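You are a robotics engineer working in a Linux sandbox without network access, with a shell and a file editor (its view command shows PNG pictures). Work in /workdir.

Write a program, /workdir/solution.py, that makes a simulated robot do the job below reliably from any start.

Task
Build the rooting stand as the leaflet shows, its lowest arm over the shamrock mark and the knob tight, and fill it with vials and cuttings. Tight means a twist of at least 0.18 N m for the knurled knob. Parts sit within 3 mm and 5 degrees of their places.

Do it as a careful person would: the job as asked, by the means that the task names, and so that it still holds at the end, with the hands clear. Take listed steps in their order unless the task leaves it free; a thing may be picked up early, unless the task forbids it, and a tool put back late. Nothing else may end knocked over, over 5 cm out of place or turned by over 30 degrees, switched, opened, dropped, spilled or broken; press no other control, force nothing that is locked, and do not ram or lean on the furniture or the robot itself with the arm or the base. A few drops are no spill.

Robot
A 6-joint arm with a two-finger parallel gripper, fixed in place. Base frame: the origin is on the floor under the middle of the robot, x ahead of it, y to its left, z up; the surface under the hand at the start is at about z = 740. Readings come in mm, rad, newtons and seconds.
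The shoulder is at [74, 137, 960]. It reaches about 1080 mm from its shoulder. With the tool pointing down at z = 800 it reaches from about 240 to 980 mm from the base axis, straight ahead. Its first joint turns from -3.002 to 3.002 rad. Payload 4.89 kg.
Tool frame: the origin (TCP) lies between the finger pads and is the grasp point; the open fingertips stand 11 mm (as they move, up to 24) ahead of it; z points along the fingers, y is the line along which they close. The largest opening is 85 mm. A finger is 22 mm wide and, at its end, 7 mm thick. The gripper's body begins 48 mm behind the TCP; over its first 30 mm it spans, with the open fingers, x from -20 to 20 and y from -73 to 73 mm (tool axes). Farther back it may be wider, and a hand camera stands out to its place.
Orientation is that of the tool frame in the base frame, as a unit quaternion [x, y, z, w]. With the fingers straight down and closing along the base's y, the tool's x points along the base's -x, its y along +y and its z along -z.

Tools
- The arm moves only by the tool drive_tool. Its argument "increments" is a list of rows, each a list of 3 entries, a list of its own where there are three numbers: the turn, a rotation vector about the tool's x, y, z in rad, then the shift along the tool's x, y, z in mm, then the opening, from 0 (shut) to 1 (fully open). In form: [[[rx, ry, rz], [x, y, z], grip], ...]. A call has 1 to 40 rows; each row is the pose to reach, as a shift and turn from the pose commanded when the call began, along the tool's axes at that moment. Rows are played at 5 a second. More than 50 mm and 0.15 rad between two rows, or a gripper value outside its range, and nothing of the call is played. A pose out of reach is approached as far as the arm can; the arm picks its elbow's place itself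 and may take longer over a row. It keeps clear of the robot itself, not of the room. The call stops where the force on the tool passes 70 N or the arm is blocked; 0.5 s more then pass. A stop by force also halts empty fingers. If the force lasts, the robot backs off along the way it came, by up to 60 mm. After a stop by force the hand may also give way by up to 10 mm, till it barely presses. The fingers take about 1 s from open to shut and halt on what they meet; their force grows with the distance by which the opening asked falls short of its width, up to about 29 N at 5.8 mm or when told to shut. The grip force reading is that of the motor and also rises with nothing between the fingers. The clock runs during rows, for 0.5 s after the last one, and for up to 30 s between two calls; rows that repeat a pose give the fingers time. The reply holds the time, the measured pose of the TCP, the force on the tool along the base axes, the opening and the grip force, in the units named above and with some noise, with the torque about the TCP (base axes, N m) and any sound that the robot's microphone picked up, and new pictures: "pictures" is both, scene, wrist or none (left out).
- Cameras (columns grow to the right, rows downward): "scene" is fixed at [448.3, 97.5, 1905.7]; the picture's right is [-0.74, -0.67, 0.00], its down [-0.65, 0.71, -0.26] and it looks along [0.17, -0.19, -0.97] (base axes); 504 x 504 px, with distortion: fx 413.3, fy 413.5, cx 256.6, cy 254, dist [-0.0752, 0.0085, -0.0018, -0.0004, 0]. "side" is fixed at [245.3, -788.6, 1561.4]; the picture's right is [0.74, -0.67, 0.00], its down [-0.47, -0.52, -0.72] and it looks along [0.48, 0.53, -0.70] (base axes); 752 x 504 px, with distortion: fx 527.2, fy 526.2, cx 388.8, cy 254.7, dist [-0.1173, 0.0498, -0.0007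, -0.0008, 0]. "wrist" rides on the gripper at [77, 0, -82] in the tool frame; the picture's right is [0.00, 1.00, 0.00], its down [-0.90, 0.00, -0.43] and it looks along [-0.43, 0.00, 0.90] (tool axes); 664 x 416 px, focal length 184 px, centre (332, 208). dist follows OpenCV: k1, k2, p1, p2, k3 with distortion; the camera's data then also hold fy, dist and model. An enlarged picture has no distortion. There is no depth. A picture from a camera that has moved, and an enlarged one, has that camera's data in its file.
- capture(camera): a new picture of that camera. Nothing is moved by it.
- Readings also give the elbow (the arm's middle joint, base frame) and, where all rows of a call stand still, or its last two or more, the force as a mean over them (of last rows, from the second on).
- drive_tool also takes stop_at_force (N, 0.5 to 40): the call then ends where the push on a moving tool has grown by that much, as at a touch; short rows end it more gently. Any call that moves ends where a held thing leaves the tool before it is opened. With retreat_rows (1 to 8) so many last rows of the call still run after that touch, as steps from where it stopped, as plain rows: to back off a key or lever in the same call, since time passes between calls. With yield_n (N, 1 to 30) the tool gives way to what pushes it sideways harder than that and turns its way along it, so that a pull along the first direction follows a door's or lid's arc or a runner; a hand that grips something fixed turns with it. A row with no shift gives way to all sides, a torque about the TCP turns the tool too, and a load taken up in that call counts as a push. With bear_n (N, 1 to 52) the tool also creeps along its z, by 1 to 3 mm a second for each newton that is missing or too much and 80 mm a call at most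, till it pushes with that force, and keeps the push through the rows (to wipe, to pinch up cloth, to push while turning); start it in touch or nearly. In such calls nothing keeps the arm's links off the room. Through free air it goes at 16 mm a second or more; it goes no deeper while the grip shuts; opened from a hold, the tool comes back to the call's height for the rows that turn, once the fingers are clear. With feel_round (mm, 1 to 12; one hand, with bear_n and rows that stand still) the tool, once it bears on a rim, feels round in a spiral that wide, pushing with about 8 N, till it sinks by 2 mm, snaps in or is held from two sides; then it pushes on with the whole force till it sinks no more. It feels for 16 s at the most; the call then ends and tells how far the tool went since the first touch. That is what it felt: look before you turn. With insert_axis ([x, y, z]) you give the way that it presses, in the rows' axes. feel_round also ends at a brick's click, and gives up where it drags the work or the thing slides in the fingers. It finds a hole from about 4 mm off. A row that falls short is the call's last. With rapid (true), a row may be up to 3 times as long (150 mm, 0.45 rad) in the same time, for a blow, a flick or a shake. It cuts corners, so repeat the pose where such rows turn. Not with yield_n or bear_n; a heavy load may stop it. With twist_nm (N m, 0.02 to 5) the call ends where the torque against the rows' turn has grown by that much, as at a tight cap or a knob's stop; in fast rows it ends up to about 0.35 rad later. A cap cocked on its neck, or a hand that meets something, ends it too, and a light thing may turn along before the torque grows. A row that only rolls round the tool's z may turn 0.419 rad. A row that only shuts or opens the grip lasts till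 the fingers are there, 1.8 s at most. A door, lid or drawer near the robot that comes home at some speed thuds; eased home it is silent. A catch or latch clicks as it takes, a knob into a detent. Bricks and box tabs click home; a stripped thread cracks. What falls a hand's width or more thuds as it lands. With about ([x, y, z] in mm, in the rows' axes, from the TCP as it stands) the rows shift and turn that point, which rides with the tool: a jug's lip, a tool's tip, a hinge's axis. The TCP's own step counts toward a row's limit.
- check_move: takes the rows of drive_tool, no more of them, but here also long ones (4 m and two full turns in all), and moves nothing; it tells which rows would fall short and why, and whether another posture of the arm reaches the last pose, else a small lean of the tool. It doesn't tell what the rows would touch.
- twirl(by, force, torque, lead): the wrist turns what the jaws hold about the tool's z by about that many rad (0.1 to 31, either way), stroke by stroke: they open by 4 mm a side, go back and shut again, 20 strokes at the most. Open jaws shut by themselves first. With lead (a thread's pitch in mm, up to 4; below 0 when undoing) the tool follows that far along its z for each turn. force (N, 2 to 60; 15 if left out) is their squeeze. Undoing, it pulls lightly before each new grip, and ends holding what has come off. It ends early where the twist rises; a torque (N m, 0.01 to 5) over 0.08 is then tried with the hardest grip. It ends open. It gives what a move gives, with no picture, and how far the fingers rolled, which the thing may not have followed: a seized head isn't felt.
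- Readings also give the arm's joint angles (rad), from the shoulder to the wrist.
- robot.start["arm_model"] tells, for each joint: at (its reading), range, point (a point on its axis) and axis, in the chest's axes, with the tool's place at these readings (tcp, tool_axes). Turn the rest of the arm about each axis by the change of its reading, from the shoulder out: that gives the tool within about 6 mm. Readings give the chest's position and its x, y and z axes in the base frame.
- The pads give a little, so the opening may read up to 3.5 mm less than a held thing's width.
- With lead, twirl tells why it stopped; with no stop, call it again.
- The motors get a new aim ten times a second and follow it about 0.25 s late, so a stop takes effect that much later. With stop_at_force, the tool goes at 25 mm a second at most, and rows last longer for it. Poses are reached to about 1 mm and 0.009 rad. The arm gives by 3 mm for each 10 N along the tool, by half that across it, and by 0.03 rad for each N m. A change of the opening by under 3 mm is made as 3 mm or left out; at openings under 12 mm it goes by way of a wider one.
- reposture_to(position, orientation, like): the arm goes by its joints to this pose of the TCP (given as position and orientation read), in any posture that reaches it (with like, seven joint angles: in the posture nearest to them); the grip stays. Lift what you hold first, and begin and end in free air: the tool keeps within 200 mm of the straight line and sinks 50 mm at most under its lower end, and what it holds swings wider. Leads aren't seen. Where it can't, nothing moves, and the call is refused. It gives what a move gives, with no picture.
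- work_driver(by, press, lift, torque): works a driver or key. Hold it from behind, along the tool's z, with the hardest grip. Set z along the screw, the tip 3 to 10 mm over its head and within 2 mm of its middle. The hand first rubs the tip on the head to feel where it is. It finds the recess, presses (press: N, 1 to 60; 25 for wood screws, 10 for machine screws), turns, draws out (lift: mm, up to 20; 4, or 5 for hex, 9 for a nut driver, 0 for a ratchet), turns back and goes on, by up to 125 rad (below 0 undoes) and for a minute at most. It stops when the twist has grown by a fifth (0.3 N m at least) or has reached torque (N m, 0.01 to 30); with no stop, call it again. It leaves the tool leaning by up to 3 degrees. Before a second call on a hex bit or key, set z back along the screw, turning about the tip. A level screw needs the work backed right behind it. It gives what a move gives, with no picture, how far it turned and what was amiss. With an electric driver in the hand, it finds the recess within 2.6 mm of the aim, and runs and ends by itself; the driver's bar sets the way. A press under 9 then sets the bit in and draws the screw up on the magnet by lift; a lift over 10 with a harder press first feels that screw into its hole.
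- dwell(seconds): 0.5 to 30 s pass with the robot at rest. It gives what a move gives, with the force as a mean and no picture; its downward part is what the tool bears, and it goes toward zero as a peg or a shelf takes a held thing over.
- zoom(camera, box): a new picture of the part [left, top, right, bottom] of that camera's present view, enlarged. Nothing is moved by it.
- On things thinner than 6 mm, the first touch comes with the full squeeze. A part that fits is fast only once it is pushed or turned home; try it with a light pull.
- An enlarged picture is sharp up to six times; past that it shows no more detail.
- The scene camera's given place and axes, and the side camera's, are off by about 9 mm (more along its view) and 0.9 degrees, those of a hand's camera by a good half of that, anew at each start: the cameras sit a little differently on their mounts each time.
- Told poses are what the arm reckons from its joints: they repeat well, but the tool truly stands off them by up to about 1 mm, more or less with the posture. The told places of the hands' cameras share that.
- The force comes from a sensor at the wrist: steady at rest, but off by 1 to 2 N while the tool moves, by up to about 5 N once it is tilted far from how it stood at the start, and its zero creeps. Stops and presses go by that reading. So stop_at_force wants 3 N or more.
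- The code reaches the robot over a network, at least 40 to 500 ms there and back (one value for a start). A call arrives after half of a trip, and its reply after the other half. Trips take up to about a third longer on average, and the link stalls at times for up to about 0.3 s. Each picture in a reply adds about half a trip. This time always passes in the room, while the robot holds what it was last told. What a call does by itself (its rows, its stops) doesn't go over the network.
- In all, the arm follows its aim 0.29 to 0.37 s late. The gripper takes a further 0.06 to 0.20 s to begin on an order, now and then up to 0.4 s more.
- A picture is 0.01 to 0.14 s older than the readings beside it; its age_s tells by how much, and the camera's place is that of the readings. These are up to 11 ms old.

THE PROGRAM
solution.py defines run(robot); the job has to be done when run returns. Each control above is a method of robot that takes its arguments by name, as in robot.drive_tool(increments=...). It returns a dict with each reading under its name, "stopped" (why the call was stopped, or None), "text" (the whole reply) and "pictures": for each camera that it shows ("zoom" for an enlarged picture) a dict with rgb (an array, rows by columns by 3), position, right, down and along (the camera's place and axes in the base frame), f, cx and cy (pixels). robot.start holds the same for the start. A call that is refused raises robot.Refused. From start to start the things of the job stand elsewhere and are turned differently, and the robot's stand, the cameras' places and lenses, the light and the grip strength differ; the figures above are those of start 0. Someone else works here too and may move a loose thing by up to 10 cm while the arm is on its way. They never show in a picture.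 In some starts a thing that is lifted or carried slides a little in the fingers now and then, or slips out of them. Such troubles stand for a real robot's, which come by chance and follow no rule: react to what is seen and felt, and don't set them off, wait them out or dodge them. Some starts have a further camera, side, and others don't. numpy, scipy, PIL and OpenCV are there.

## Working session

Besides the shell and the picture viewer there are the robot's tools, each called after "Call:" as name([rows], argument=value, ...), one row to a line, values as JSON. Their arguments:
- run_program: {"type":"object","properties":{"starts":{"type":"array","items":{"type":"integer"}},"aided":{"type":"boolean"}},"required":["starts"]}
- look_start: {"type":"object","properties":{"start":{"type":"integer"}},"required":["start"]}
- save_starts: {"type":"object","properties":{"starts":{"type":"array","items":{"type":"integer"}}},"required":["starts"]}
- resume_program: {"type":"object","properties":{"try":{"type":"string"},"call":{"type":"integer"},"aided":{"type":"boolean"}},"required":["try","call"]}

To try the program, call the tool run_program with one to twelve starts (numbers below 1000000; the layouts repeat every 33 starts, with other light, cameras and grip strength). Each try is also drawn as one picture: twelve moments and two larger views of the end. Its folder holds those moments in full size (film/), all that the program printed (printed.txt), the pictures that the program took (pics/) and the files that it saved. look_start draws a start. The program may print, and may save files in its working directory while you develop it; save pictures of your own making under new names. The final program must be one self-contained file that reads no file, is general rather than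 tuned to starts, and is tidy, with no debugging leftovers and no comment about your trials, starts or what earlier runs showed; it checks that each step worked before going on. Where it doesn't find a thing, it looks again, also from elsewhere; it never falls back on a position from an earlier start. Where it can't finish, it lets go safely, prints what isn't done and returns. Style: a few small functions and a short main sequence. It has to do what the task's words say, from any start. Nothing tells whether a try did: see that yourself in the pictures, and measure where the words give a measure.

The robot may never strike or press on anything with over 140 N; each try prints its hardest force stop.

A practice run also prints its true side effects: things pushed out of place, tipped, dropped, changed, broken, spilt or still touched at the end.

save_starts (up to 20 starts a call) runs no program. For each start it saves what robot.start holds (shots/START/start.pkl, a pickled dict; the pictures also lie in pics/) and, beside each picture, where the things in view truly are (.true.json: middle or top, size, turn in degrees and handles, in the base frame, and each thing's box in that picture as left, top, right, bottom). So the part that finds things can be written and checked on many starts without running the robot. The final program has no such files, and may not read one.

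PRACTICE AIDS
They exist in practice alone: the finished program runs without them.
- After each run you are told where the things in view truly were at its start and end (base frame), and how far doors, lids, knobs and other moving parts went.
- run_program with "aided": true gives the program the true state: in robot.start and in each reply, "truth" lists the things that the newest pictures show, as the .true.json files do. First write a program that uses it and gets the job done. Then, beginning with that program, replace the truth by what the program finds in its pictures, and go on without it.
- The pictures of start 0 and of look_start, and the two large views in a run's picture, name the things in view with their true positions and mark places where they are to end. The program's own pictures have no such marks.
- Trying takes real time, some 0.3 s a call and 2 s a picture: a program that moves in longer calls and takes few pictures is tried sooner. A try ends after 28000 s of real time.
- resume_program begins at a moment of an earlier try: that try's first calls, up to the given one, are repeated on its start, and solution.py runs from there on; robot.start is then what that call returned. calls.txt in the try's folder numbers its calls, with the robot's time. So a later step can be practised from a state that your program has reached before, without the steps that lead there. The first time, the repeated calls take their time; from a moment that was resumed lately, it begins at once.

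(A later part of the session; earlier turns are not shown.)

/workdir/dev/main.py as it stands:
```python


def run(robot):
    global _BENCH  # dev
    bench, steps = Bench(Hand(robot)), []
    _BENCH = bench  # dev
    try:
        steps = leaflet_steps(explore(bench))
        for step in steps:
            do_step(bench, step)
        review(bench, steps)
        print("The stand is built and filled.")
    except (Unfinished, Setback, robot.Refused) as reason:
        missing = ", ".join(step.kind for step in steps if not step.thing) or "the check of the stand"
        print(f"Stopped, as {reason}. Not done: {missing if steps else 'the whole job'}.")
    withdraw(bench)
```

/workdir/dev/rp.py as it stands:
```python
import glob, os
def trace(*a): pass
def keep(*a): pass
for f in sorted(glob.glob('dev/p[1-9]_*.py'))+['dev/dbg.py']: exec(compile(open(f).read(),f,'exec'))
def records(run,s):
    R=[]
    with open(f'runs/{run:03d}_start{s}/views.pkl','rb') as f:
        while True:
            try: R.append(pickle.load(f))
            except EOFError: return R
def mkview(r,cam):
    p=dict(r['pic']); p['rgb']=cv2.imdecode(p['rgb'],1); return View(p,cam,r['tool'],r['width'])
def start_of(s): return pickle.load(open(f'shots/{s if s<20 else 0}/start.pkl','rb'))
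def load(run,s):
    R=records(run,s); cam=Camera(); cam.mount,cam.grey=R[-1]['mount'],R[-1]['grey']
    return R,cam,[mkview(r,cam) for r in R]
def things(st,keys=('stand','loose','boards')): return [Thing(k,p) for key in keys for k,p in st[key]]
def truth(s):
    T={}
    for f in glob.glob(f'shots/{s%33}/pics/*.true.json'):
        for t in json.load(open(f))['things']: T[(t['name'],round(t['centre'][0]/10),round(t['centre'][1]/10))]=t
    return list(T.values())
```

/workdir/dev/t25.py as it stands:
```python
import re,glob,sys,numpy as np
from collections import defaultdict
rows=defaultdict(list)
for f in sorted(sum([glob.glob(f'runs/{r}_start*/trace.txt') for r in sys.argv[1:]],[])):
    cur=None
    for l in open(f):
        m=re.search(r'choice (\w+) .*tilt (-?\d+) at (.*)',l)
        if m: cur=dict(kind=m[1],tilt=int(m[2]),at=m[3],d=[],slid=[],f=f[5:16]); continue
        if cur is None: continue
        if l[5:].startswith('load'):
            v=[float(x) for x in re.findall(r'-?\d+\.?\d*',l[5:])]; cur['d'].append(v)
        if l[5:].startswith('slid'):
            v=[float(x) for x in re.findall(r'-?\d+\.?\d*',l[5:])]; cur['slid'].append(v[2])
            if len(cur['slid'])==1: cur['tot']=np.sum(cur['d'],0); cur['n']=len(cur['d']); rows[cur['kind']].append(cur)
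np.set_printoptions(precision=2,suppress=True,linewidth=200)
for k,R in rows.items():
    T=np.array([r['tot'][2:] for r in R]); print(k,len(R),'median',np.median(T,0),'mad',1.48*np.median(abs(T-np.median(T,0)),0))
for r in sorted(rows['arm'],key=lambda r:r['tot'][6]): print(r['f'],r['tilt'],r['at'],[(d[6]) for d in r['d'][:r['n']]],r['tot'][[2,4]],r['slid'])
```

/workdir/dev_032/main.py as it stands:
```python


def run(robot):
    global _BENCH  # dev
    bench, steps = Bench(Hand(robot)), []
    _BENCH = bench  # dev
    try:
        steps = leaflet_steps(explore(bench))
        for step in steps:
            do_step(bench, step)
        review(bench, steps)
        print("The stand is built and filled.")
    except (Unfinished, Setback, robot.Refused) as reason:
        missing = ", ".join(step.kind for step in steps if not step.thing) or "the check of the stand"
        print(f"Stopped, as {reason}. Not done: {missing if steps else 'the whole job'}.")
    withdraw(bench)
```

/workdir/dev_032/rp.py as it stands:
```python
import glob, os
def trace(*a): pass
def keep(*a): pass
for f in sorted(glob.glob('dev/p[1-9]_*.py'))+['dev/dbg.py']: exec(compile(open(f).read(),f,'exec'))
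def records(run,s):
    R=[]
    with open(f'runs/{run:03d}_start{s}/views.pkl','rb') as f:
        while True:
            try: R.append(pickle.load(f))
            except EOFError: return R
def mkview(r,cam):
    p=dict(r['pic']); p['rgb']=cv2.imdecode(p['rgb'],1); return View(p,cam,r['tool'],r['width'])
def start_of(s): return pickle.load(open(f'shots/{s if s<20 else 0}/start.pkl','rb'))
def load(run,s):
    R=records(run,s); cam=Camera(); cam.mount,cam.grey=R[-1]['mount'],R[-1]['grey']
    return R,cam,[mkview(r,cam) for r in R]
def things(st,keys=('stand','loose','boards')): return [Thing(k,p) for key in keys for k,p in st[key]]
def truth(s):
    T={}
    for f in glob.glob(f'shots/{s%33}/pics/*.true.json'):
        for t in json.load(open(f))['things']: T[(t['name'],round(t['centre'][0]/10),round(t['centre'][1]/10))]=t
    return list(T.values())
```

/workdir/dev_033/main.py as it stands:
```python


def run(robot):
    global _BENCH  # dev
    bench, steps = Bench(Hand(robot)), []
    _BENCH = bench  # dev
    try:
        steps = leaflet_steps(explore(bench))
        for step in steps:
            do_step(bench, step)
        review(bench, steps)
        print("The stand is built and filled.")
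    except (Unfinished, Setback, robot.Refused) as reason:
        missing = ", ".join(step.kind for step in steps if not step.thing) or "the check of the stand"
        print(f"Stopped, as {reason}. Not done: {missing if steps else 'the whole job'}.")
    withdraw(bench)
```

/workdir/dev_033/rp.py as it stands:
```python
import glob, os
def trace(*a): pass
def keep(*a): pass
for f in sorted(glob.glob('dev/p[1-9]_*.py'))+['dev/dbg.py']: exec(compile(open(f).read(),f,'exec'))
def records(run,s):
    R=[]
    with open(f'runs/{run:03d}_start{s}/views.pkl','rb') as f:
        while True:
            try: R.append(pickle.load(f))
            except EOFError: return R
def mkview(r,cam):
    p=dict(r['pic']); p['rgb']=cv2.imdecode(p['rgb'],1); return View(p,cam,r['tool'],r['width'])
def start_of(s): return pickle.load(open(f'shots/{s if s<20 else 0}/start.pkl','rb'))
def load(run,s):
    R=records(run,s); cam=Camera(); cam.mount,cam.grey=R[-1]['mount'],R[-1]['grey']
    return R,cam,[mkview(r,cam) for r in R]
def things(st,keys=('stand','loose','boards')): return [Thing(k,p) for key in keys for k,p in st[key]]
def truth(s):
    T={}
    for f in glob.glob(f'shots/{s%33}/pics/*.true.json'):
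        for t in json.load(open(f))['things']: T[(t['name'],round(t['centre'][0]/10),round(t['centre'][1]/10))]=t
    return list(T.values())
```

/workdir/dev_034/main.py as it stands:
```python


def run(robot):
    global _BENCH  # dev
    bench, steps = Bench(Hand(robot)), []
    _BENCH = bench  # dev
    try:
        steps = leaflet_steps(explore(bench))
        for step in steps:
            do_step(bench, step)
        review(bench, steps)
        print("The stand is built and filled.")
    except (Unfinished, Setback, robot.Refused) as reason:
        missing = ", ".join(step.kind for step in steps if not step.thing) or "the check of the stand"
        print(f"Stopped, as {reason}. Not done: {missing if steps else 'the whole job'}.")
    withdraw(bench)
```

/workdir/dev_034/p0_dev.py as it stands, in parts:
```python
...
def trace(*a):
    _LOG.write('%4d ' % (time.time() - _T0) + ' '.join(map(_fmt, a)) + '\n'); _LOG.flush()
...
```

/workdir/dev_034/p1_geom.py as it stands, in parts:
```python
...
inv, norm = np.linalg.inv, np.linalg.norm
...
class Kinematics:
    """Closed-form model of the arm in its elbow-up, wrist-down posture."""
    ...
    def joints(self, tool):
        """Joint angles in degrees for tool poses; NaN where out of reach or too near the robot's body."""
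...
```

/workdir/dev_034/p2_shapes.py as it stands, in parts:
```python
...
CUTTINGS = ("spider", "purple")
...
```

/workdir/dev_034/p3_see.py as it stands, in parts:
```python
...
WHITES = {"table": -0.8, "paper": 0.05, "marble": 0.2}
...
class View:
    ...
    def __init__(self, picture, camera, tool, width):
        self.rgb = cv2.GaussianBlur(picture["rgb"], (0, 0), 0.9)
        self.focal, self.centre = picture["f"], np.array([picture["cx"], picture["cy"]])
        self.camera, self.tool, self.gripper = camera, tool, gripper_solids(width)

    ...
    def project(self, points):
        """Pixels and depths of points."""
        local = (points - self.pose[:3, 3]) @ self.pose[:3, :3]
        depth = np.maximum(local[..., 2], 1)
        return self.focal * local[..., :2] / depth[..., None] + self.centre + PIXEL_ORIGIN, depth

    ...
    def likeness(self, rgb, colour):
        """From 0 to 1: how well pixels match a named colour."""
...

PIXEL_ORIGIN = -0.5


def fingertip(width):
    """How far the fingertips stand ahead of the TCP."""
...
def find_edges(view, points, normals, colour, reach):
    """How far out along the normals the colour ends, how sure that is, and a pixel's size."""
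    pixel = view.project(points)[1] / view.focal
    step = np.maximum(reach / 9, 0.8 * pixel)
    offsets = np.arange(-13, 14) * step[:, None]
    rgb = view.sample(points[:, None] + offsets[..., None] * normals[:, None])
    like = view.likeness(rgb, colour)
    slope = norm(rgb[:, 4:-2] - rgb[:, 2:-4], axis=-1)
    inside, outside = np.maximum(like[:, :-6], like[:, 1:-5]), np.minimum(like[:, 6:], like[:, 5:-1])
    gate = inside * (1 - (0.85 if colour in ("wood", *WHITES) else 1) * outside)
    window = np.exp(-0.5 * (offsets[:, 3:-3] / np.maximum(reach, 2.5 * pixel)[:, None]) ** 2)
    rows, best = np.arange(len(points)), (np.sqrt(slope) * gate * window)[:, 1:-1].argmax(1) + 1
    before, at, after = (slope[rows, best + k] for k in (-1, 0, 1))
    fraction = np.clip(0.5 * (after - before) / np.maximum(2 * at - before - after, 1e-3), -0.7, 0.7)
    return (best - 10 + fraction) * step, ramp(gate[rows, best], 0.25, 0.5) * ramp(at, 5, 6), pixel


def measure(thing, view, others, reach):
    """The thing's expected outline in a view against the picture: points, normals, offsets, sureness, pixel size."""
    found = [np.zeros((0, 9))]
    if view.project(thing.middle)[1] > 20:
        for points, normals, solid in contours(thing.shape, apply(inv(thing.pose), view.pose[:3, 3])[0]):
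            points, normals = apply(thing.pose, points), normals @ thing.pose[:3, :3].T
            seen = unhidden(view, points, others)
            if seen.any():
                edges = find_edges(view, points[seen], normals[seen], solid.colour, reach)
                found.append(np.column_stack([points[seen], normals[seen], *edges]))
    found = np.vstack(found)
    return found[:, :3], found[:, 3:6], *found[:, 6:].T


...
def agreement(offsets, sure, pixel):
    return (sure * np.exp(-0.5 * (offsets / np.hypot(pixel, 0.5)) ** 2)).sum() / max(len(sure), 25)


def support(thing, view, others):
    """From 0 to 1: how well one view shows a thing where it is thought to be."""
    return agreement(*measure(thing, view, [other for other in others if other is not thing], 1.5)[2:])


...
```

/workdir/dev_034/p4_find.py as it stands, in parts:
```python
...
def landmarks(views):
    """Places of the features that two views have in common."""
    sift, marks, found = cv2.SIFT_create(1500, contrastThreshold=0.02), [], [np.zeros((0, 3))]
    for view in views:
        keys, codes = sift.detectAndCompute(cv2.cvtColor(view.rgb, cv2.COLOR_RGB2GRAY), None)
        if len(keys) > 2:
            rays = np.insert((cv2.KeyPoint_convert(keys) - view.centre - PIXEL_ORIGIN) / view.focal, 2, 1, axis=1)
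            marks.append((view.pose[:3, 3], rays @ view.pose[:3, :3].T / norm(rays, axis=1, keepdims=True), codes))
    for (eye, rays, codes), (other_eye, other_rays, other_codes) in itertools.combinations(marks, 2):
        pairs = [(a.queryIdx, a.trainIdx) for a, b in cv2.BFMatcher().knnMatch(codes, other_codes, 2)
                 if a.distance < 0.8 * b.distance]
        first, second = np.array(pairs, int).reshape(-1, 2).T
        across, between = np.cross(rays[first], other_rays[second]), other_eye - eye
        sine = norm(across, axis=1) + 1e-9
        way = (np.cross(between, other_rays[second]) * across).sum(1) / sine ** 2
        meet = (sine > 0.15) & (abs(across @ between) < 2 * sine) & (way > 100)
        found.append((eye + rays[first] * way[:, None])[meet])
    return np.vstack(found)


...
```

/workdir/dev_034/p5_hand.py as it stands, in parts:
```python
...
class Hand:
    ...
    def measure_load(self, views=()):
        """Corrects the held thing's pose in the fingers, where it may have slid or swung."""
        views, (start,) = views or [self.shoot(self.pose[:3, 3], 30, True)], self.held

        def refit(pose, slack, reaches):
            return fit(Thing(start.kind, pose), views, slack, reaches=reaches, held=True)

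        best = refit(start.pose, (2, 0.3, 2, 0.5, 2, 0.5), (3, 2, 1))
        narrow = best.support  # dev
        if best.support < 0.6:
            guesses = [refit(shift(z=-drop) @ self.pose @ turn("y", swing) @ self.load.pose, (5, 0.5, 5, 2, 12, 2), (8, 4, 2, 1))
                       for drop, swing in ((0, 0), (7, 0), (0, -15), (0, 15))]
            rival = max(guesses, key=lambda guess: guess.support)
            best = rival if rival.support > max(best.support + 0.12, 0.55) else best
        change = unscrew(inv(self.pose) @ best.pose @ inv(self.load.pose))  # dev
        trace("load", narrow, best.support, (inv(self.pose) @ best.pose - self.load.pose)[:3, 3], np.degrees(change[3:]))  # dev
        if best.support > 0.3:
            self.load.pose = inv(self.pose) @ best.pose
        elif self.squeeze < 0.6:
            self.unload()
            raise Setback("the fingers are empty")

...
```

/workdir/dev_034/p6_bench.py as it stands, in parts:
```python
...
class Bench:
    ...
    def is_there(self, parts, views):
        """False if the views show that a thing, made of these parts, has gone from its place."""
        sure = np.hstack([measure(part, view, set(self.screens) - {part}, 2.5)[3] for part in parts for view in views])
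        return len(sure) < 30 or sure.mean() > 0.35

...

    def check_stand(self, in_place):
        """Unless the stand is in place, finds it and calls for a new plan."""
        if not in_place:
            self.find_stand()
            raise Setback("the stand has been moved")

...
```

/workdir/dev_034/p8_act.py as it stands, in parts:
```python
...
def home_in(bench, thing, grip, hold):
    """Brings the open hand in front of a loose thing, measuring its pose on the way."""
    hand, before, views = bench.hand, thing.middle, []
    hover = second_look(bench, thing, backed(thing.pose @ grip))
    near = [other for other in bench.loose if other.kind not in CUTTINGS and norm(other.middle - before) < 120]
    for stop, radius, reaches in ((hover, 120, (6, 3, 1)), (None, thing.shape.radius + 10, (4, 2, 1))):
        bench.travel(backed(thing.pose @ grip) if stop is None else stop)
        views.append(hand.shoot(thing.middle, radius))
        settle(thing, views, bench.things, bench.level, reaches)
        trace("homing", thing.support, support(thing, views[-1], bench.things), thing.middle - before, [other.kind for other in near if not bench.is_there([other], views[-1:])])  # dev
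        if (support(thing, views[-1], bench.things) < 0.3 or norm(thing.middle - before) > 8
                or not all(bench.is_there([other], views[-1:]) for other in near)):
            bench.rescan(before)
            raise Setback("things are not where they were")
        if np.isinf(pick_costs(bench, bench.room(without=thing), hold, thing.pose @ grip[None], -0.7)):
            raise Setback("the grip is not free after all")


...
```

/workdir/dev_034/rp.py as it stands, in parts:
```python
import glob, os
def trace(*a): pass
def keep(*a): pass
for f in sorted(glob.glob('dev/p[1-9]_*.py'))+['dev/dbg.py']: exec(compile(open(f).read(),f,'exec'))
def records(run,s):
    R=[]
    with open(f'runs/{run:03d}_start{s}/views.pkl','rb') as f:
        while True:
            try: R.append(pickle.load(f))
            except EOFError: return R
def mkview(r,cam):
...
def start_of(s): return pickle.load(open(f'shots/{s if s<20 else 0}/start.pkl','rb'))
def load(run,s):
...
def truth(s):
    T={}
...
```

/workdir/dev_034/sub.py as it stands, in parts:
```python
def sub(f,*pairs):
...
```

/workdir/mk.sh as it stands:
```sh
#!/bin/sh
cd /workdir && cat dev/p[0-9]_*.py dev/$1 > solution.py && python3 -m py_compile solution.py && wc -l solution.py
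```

View /workdir/pics/a.png

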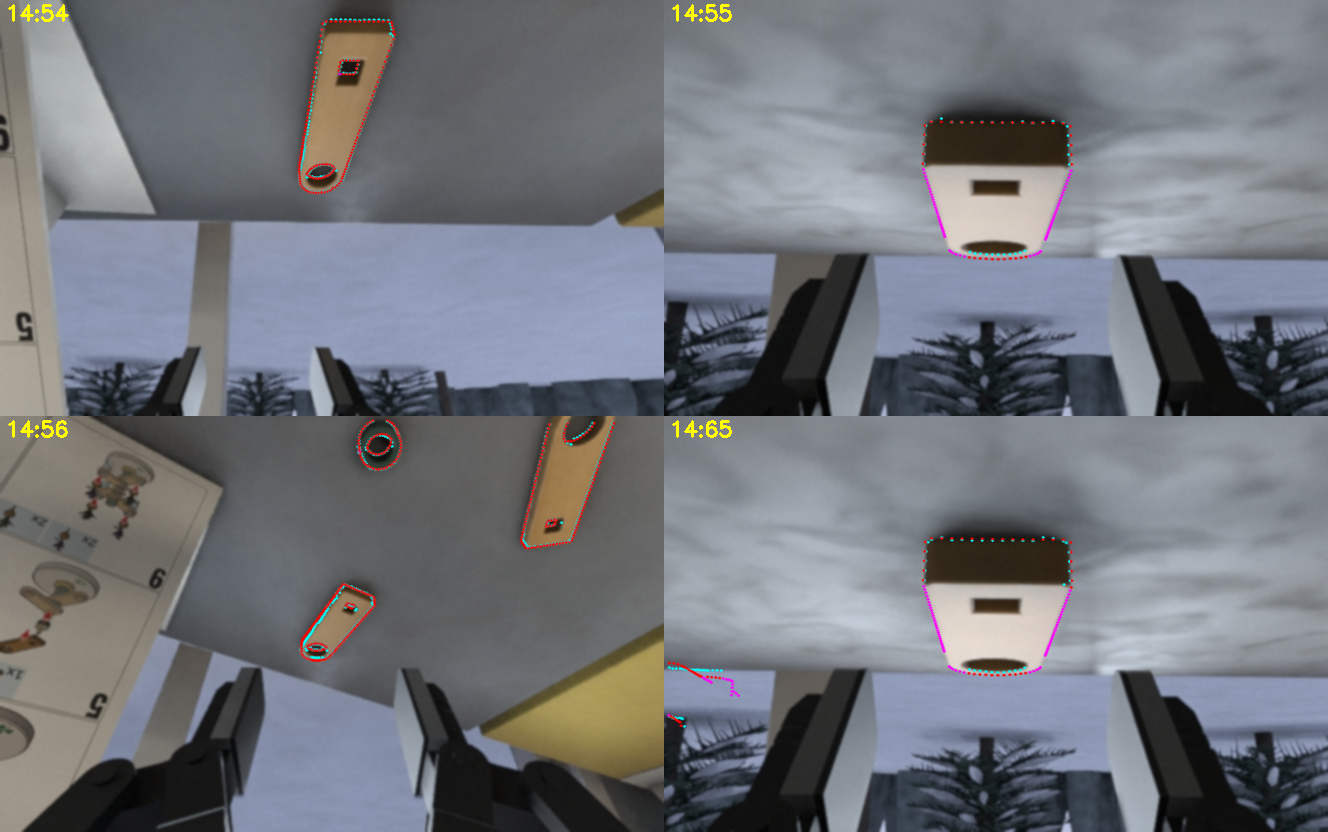

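```bash
cd /workdir && grep -n "support(" dev/p[1-9]*.py | cut -c1-140; python3 - <<'EOF'
exec(open('dev/sub.py').read())
sub('p3_see.py',
('''    """How far out along the normals the colour ends, how sure that is, and a pixel's size."""''',
 '''    """How far out along the normals a colour (any, for None) ends, how sure that is, and a pixel's size."""'''),
('''    like = view.likeness(rgb, colour)
    slope = norm(rgb[:, 4:-2] - rgb[:, 2:-4], axis=-1)
    inside, outside = np.maximum(like[:, :-6], like[:, 1:-5]), np.minimum(like[:, 6:], like[:, 5:-1])
    gate = inside * (1 - (0.85 if colour in ("wood", *WHITES) else 1) * outside)
''','''    slope = norm(rgb[:, 4:-2] - rgb[:, 2:-4], axis=-1)
    gate = np.ones_like(slope)
    if colour:
        like = view.likeness(rgb, colour)
        inside, outside = np.maximum(like[:, :-6], like[:, 1:-5]), np.minimum(like[:, 6:], like[:, 5:-1])
        gate = inside * (1 - (0.85 if colour in ("wood", *WHITES) else 1) * outside)
'''),
('def measure(thing, view, others, reach):','def measure(thing, view, others, reach, coloured=True):'),
('normals[seen], solid.colour, reach)','normals[seen], solid.colour if coloured else None, reach)'),
('''def support(thing, view, others):
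    """From 0 to 1: how well one view shows a thing where it is thought to be."""
    return agreement(*measure(thing, view, [other for other in others if other is not thing], 1.5)[2:])
''','''def in_place(thing, view, others):
    """Whether a view shows a thing just where it is thought to be, by its colour or, in glare, by its outline."""
    others = [other for other in others if other is not thing]
    return (agreement(*measure(thing, view, others, 1.5)[2:]) > 0.3
            or agreement(*measure(thing, view, others, 4, coloured=False)[2:]) > 0.42)
'''),
('''

PIXEL_ORIGIN = -0.5
''',''),
('''self.focal, self.centre = picture["f"], np.array([picture["cx"], picture["cy"]])''','''self.focal, self.centre = picture["f"], np.array([picture["cx"], picture["cy"]]) - 0.5'''),
(' + self.centre + PIXEL_ORIGIN, depth',' + self.centre, depth'))
sub('p4_find.py',(' - view.centre - PIXEL_ORIGIN)',' - view.centre)'))
sub('p6_bench.py',('def check_stand(self, in_place):','def check_stand(self, unmoved):'),('        if not in_place:','        if not unmoved:'))
sub('p8_act.py',
('''        trace("homing", thing.support, support(thing, views[-1], bench.things), thing.middle - before, [other.kind for other in near if not bench.is_there([other], views[-1:])])  # dev
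        if (support(thing, views[-1], bench.things) < 0.3 or norm(thing.middle - before) > 8
                or not all(bench.is_there([other], views[-1:]) for other in near)):
''','''        doubtful = [other for other in {thing, *near} if not in_place(other, views[-1], bench.things)]
        trace("homing", thing.support, thing not in doubtful, thing.middle - before, [other.kind for other in doubtful if not bench.is_there([other], views[-1:])])  # dev
        if (thing in doubtful or norm(thing.middle - before) > 8
                or not all(bench.is_there([other], views[-1:]) for other in doubtful)):
'''))
sub('p5_hand.py',('best = refit(start.pose, (2, 0.3, 2, 0.5, 2, 0.5), (3, 2, 1))','best = refit(start.pose, (2, 0.3, 2, 0.5, 2 if start.kind in CUTTINGS else 0.8, 0.5), (3, 2, 1))'))
EOF
sed -n '/^class View/,/^def gripper_solids/p' dev/p3_see.py | tail -15; grep -n PIXEL_ORIGIN dev/*.py; python3 dev/t25.py 033 034 | head -30
```

```text
dev/p3_see.py:188:def support(thing, view, others):
dev/p8_act.py:32:        trace("homing", thing.support, support(thing, views[-1], bench.things), thing.middle - before, [other.kind for othe
dev/p8_act.py:33:        if (support(thing, views[-1], bench.things) < 0.3 or norm(thing.middle - before) > 8
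        saturation = np.hypot(red, blue)
        if colour in WHITES:
            return ramp(-saturation, -0.17, 0.1) * ramp(light, WHITES[colour], 0.3)
        hue, tolerance, least = COLOURS[colour]
        off = (np.degrees(np.arctan2(blue, red)) - hue + 180) % 360 - 180
        like = ramp(saturation, least, 0.8 * least) * ramp(-abs(off), -tolerance, 0.6 * tolerance)
        return like * (0.5 + 0.5 * ramp(light / 0.2 - off / 6, -0.5, 1.2)) if colour == "oak" else like


def fingertip(width):
    """How far the fingertips stand ahead of the TCP."""
    return np.sqrt(57.15 ** 2 - (width / 2 - 5.1) ** 2) - 32.6


def gripper_solids(width):
dev/solution_027.py:299:        return self.focal * local[..., :2] / depth[..., None] + self.centre + PIXEL_ORIGIN, depth
dev/solution_027.py:327:PIXEL_ORIGIN = -0.5
dev/solution_027.py:585:            rays = np.insert((cv2.KeyPoint_convert(keys) - view.centre - PIXEL_ORIGIN) / view.focal, 2, 1, axis=1)
dev/solution_034.py:299:        return self.focal * local[..., :2] / depth[..., None] + self.centre + PIXEL_ORIGIN, depth
dev/solution_034.py:327:PIXEL_ORIGIN = -0.5
dev/solution_034.py:585:            rays = np.insert((cv2.KeyPoint_convert(keys) - view.centre - PIXEL_ORIGIN) / view.focal, 2, 1, axis=1)
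dev/t_leaf.py:9:            rays = np.c_[(np.array([key.pt for key in keys]) - view.centre - PIXEL_ORIGIN) / view.focal, np.ones(len(keys))]
collar 24 median [ 1.08 -0.15 -1.    0.03 -0.51  0.04] mad [0.38 0.41 0.67 0.07 0.47 0.08]
sleeve 24 median [ 0.34 -0.18 -0.08  0.    0.26 -0.01] mad [0.23 0.24 0.44 0.06 0.16 0.07]
arm 96 median [ 0.17 -0.04 -0.06 -0.02 -0.09  0.02] mad [0.47 0.47 0.63 0.16 0.64 0.24]
spacer 72 median [-0.09 -0.13  0.33 -0.01  0.26 -0.01] mad [0.29 0.53 0.41 0.04 0.72 0.04]
washer 23 median [ 0.9   0.01 -1.35  0.01  0.54  0.  ] mad [0.5  0.34 0.78 0.01 1.05 0.01]
vial 93 median [-0.41 -0.01  0.36 -0.06 -0.07  0.  ] mad [0.47 0.18 0.38 0.28 0.31 0.01]
spider 46 median [-0.28 -0.05  0.64 -0.01 -0.15  0.12] mad [0.59 0.47 0.47 0.16 0.73 0.45]
purple 45 median [-0.2   0.03  0.8   0.   -0.18 -0.13] mad [0.52 0.33 0.65 0.12 0.68 0.47]
034_start7/ 36 [7.0, -0.0, 27.0] [-0.72, -1.33] [-0.53  0.84] [59.57, 59.37, 58.87, 57.37, 30.87, 57.37, 57.87, 56.37, 56.27, 55.47]
033_start19 36 [7.0, -0.0, 27.0] [-0.73, -1.1] [-0.03 -0.1 ] [35.77, 35.07, 0.97]
033_start3/ 36 [7.0, -0.0, 27.0] [-0.85, -0.66] [-0.5   0.66] [-0.44]
034_start10 36 [7.0, -0.0, 27.0] [-0.4, -1.05] [-0.54  0.77] [-0.89]
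033_start12 45 [-9.0, 0.0, 26.0] [-1.63, 0.25] [ 1.09 -1.32] [81.17, 1.67]
033_start4/ 36 [7.0, -0.0, 27.0] [-0.11, -1.25] [-0.35  0.37] [-0.53]
033_start3/ 45 [-9.0, 0.0, 26.0] [-0.45, -0.65] [ 0.28 -0.51] [1.02]
033_start8/ 45 [-9.0, 0.0, 26.0] [-0.77, -0.33] [ 0.57 -0.44] [0.91]
034_start11 36 [7.0, -0.0, 27.0] [-0.22, -0.82] [-0.32  0.1 ] [-0.88]
034_start8/ 45 [-9.0, 0.0, 26.0] [-1.11, 0.16] [ 0.55 -0.73] [1.17]
034_start17 36 [7.0, -0.0, 27.0] [-0.09, -0.7] [-0.03 -0.09] [-0.2]
034_start16 36 [7.0, -0.0, 27.0] [-0.18, -0.56] [-0.25 -0.06] [-0.65]
033_start12 45 [-9.0, 0.0, 26.0] [0.19, -0.89] [ 0.93 -0.59] [0.85]
034_start7/ 45 [39.0, -0.0, 26.0] [0.36, -1.04] [-1.44  1.21] [44.41, 37.21, 30.11, 23.01, 22.31, 0.01]
034_start7/ 36 [7.0, -0.0, 27.0] [-0.06, -0.62] [-0.16 -0.28] [-0.76]
034_start8/ 45 [-9.0, 0.0, 26.0] [-0.09, -0.52] [ 0.87 -0.25] [0.08]
034_start9/ 36 [-7.0, 0.0, 27.0] [-0.2, -0.41] [-0.76  0.91] [-1.29]
034_start13 27 [6.0, -0.0, 27.0] [-0.58, 0.0] [-0.1  0.2] [0.0]
033_start0/ 36 [7.0, -0.0, 27.0] [-0.06, -0.5] [ 0.25 -0.45] [-0.01]
033_start0/ 45 [9.0, -0.0, 26.0] [-0.11, -0.42] [ 0.28 -0.35] [0.04]
033_start2/ 36 [7.0, -0.0, 27.0] [-0.41, -0.1] [-0.92  1.93] [5.53, 5.93, 5.43, 5.83, 4.93, 3.54, 3.04, 3.34, 2.84, 2.64]
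033_start19 45 [-9.0, 0.0, 26.0] [-0.09, -0.4] [ 1.26 -0.95] [94.0, 1.6]
```

```bash
cd /workdir && grep -A12 "twirl" runs/034_start14/trace.txt | cut -c1-260 | head -30; grep -n "twirl" -A3 runs/034_start14/calls.txt | cut -c1-200 | head; cat > dev/t27.py <<'EOF'
exec(open('dev/rp.py').read())
K=Kinematics(start_of(0)); print(K.low,K.high)
for d in sorted(glob.glob('runs/03[2-4]_start*')):
    L=open(d+'/trace.txt').read().split('\n'); i=[k for k,l in enumerate(L) if l[5:].startswith('tighten')]
    if not i: continue
    n=next(int(l.split()[-1]) for l in L[i[-1]:] if l[5:].startswith('view'))
    R=records(int(d[5:8]),int(d.split('start')[1])); print(d,len(i),K.joints(R[n-1]['tool'])[5].round(),K.joints(R[n]['tool']).round(), len(L[i[-1]].split(']')[0].split()))
EOF
python3 dev/t27.py
```

```text
1501 twirl 0]] | fingers rolled: 18.675 | strokes: 7 [0.21, 0.12, 5.9]
1730 twirl 0]] | fingers rolled: 15.882 | strokes: 6 [-0.39, 0.32, 3.3]
1830 twirl 0]] | fingers rolled: 3.159 | strokes: 4 | stopped: the twist at the wrist rose to the torque asked for [-0.79, 0.42, 3.7]
1833   play 16 [735.20 -321.90 955.20] miss [-0.06, -0.08, -0.2] [0.19, -0.18, 0.32] F [1.2, 0.3, 0.9] T [-0.05 0.15 -0.02] w 47.20 0.00 t 871.50  
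1842   play 3 [735.30 -322.00 955.30] miss [0.01, -0.14, -0.1] [-0.05, -0.16, -0.51] F [1.6, -0.5, 1.1] T [-0.01 0.13 -0.01] w 31.60 23.90 t 873.20  
1848   play 3 [735.30 -322.00 955.30] miss [0.0, 0.0, 0.0] [0.0, 0.0, 0.0] F [1.7, -0.4, 1.0] T [-0.01 0.15 -0.01] w 31.60 24.20 t 874.60  
1882 tighten [-0.02 0.13 0.17 0.20 0.28] [0.5, 0.7, 8.9] 24.00 [735.4, -321.9, 955.2]
1888   play 3 [735.40 -321.90 955.30] miss [0.0, -0.0, -0.1] [-0.0, -0.0, -0.0] F [0.8, 0.6, 0.7] T [-0.09 0.09 -0.01] w 45.60 0.20 t 882.80  
1889   play 3 [735.40 -321.90 955.30] miss [0.0, 0.0, -0.0] [-0.0, -0.0, -0.0] F [0.8, 0.4, 1.3] T [-0.05 0.10 -0.01] w 45.60 0.10 t 884.10  
1890   play 3 [735.40 -321.90 955.30] miss [0.0, 0.0, -0.0] [-0.0, -0.0, -0.0] F [1.1, 0.2, 0.9] T [-0.03 0.14 -0.01] w 45.60 0.10 t 885.50  
1891   play 7 [735.00 -321.50 996.20] miss [0.17, -0.2, 4.1] [-0.0, 0.0, 0.47] F [1.7, -0.1, 0.9] T [0.02 0.22 -0.05] w 45.60 0.00 t 887.60  
1892   play 1 [735.10 -321.50 1000.70] miss [0.09, -0.33, -0.4] [-0.0, -0.0, -0.0] F [1.4, -0.1, 0.6] T [0.02 0.19 -0.04] w 45.60 0.00 t 888.60  
1892 view 109
1892 seated knob 1 0.62 [-0.07, -0.3, 1.1] [-0.46, -0.55, 0.0]
1892 STEP 11 vial 0
331:331 762.3 s twirl
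332:332 830.9 s twirl
333:333 867.5 s twirl
334-334 871.5 s drive_tool
335-335 873.2 s drive_tool
336-336 874.6 s drive_tool
[-104.          -90.99984018   14.          -38.           14.
 -171.00021824] [120.         108.00007092 150.         269.00006543 143.
 171.00021824]
runs/032_start10 1 147.0 [-26.  20.  89. 108.  90.  59.] 12
runs/032_start11 1 -97.0 [56. 34. 67. 99. 90. 44.] 8
runs/032_start12 1 -73.0 [  9.  17.  92. 110.  89.   9.] 10
runs/032_start13 1 68.0 [ 45.  17.  91. 109.  90.  19.] 7
runs/032_start15 1 34.0 [ -3.  11.  99. 111.  90.  40.] 8
runs/032_start16 1 11.0 [ 45.  23.  84. 108.  91. -33.] 10
runs/032_start2 1 -39.0 [-18. -17. 126. 109.  90. -22.] 16
runs/032_start3 1 8.0 [ 35.  21.  86. 107.  91. -33.] 11
runs/032_start5 1 -1.0 [ 53.  27.  78. 104.  90. -54.] 7
runs/032_start6 1 72.0 [ 13.  25.  80. 105.  90.  20.] 7
runs/032_start7 1 -2.0 [ 45.   2. 110. 112.  91. -66.] 6
runs/032_start8 1 -1.0 [  5.  10. 101. 112.  89. -43.] 9
runs/033_start0 1 141.0 [-16.  24.  81. 105.  90.  39.] 7
runs/033_start1 1 30.0 [ 55.  -3. 115. 112.  89. -31.] 7
runs/033_start12 1 -61.0 [  9.  18.  90. 109.  90.   3.] 7
runs/033_start13 1 57.0 [ 46.  18.  91. 109.  91. -53.] 8
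runs/033_start15 1 -26.0 [ -3.  11.  99. 110.  90.  46.] 8
runs/033_start18 1 109.0 [ 41.  33.  70. 103.  90.  29.] 14
runs/033_start19 1 76.0 [-47.  36.  63.  99.  90.  29.] 8
runs/033_start2 1 -40.0 [-18. -18. 127. 110.  90.  72.] 15
runs/033_start3 1 -3.0 [ 34.  21.  87. 108.  89.  43.] 8
runs/033_start8 1 23.0 [  6.  11. 100. 110.  90.  36.] 7
runs/033_start9 1 60.0 [ 51.  27.  77. 105.  89. -46.] 7
runs/034_start10 1 56.0 [-26.  20.  89. 109.  89.   5.] 19
runs/034_start11 1 60.0 [ 56.  32.  69. 102.  90.  39.] 8
runs/034_start13 1 57.0 [ 45.  18.  91. 109.  90. -51.] 8
runs/034_start14 1 -20.0 [-36.  35.  64. 101.  90. -70.] 7
runs/034_start16 1 11.0 [ 45.  23.  83. 107.  90.  40.] 7
runs/034_start17 1 28.0 [ 41.  19.  89. 108.  91. -19.] 10
runs/034_start18 1 6.0 [ 41.  34.  68. 100.  90. -19.] 13
runs/034_start5 1 11.0 [ 53.  26.  79. 106.  90.  39.] 8
runs/034_start6 1 61.0 [ 13.  26.  79. 104.  90. -54.] 8
runs/034_start7 1 -1.0 [ 44.   2. 110. 112.  90. -63.] 6
runs/034_start8 1 -0.0 [  5.  11.  99. 110.  90. -44.] 9
runs/034_start9 1 72.0 [ 51.  27.  76. 103.  90.  34.] 8
```

```bash
cd /workdir && ./mk.sh main.py
```

```text
1591 solution.py
```

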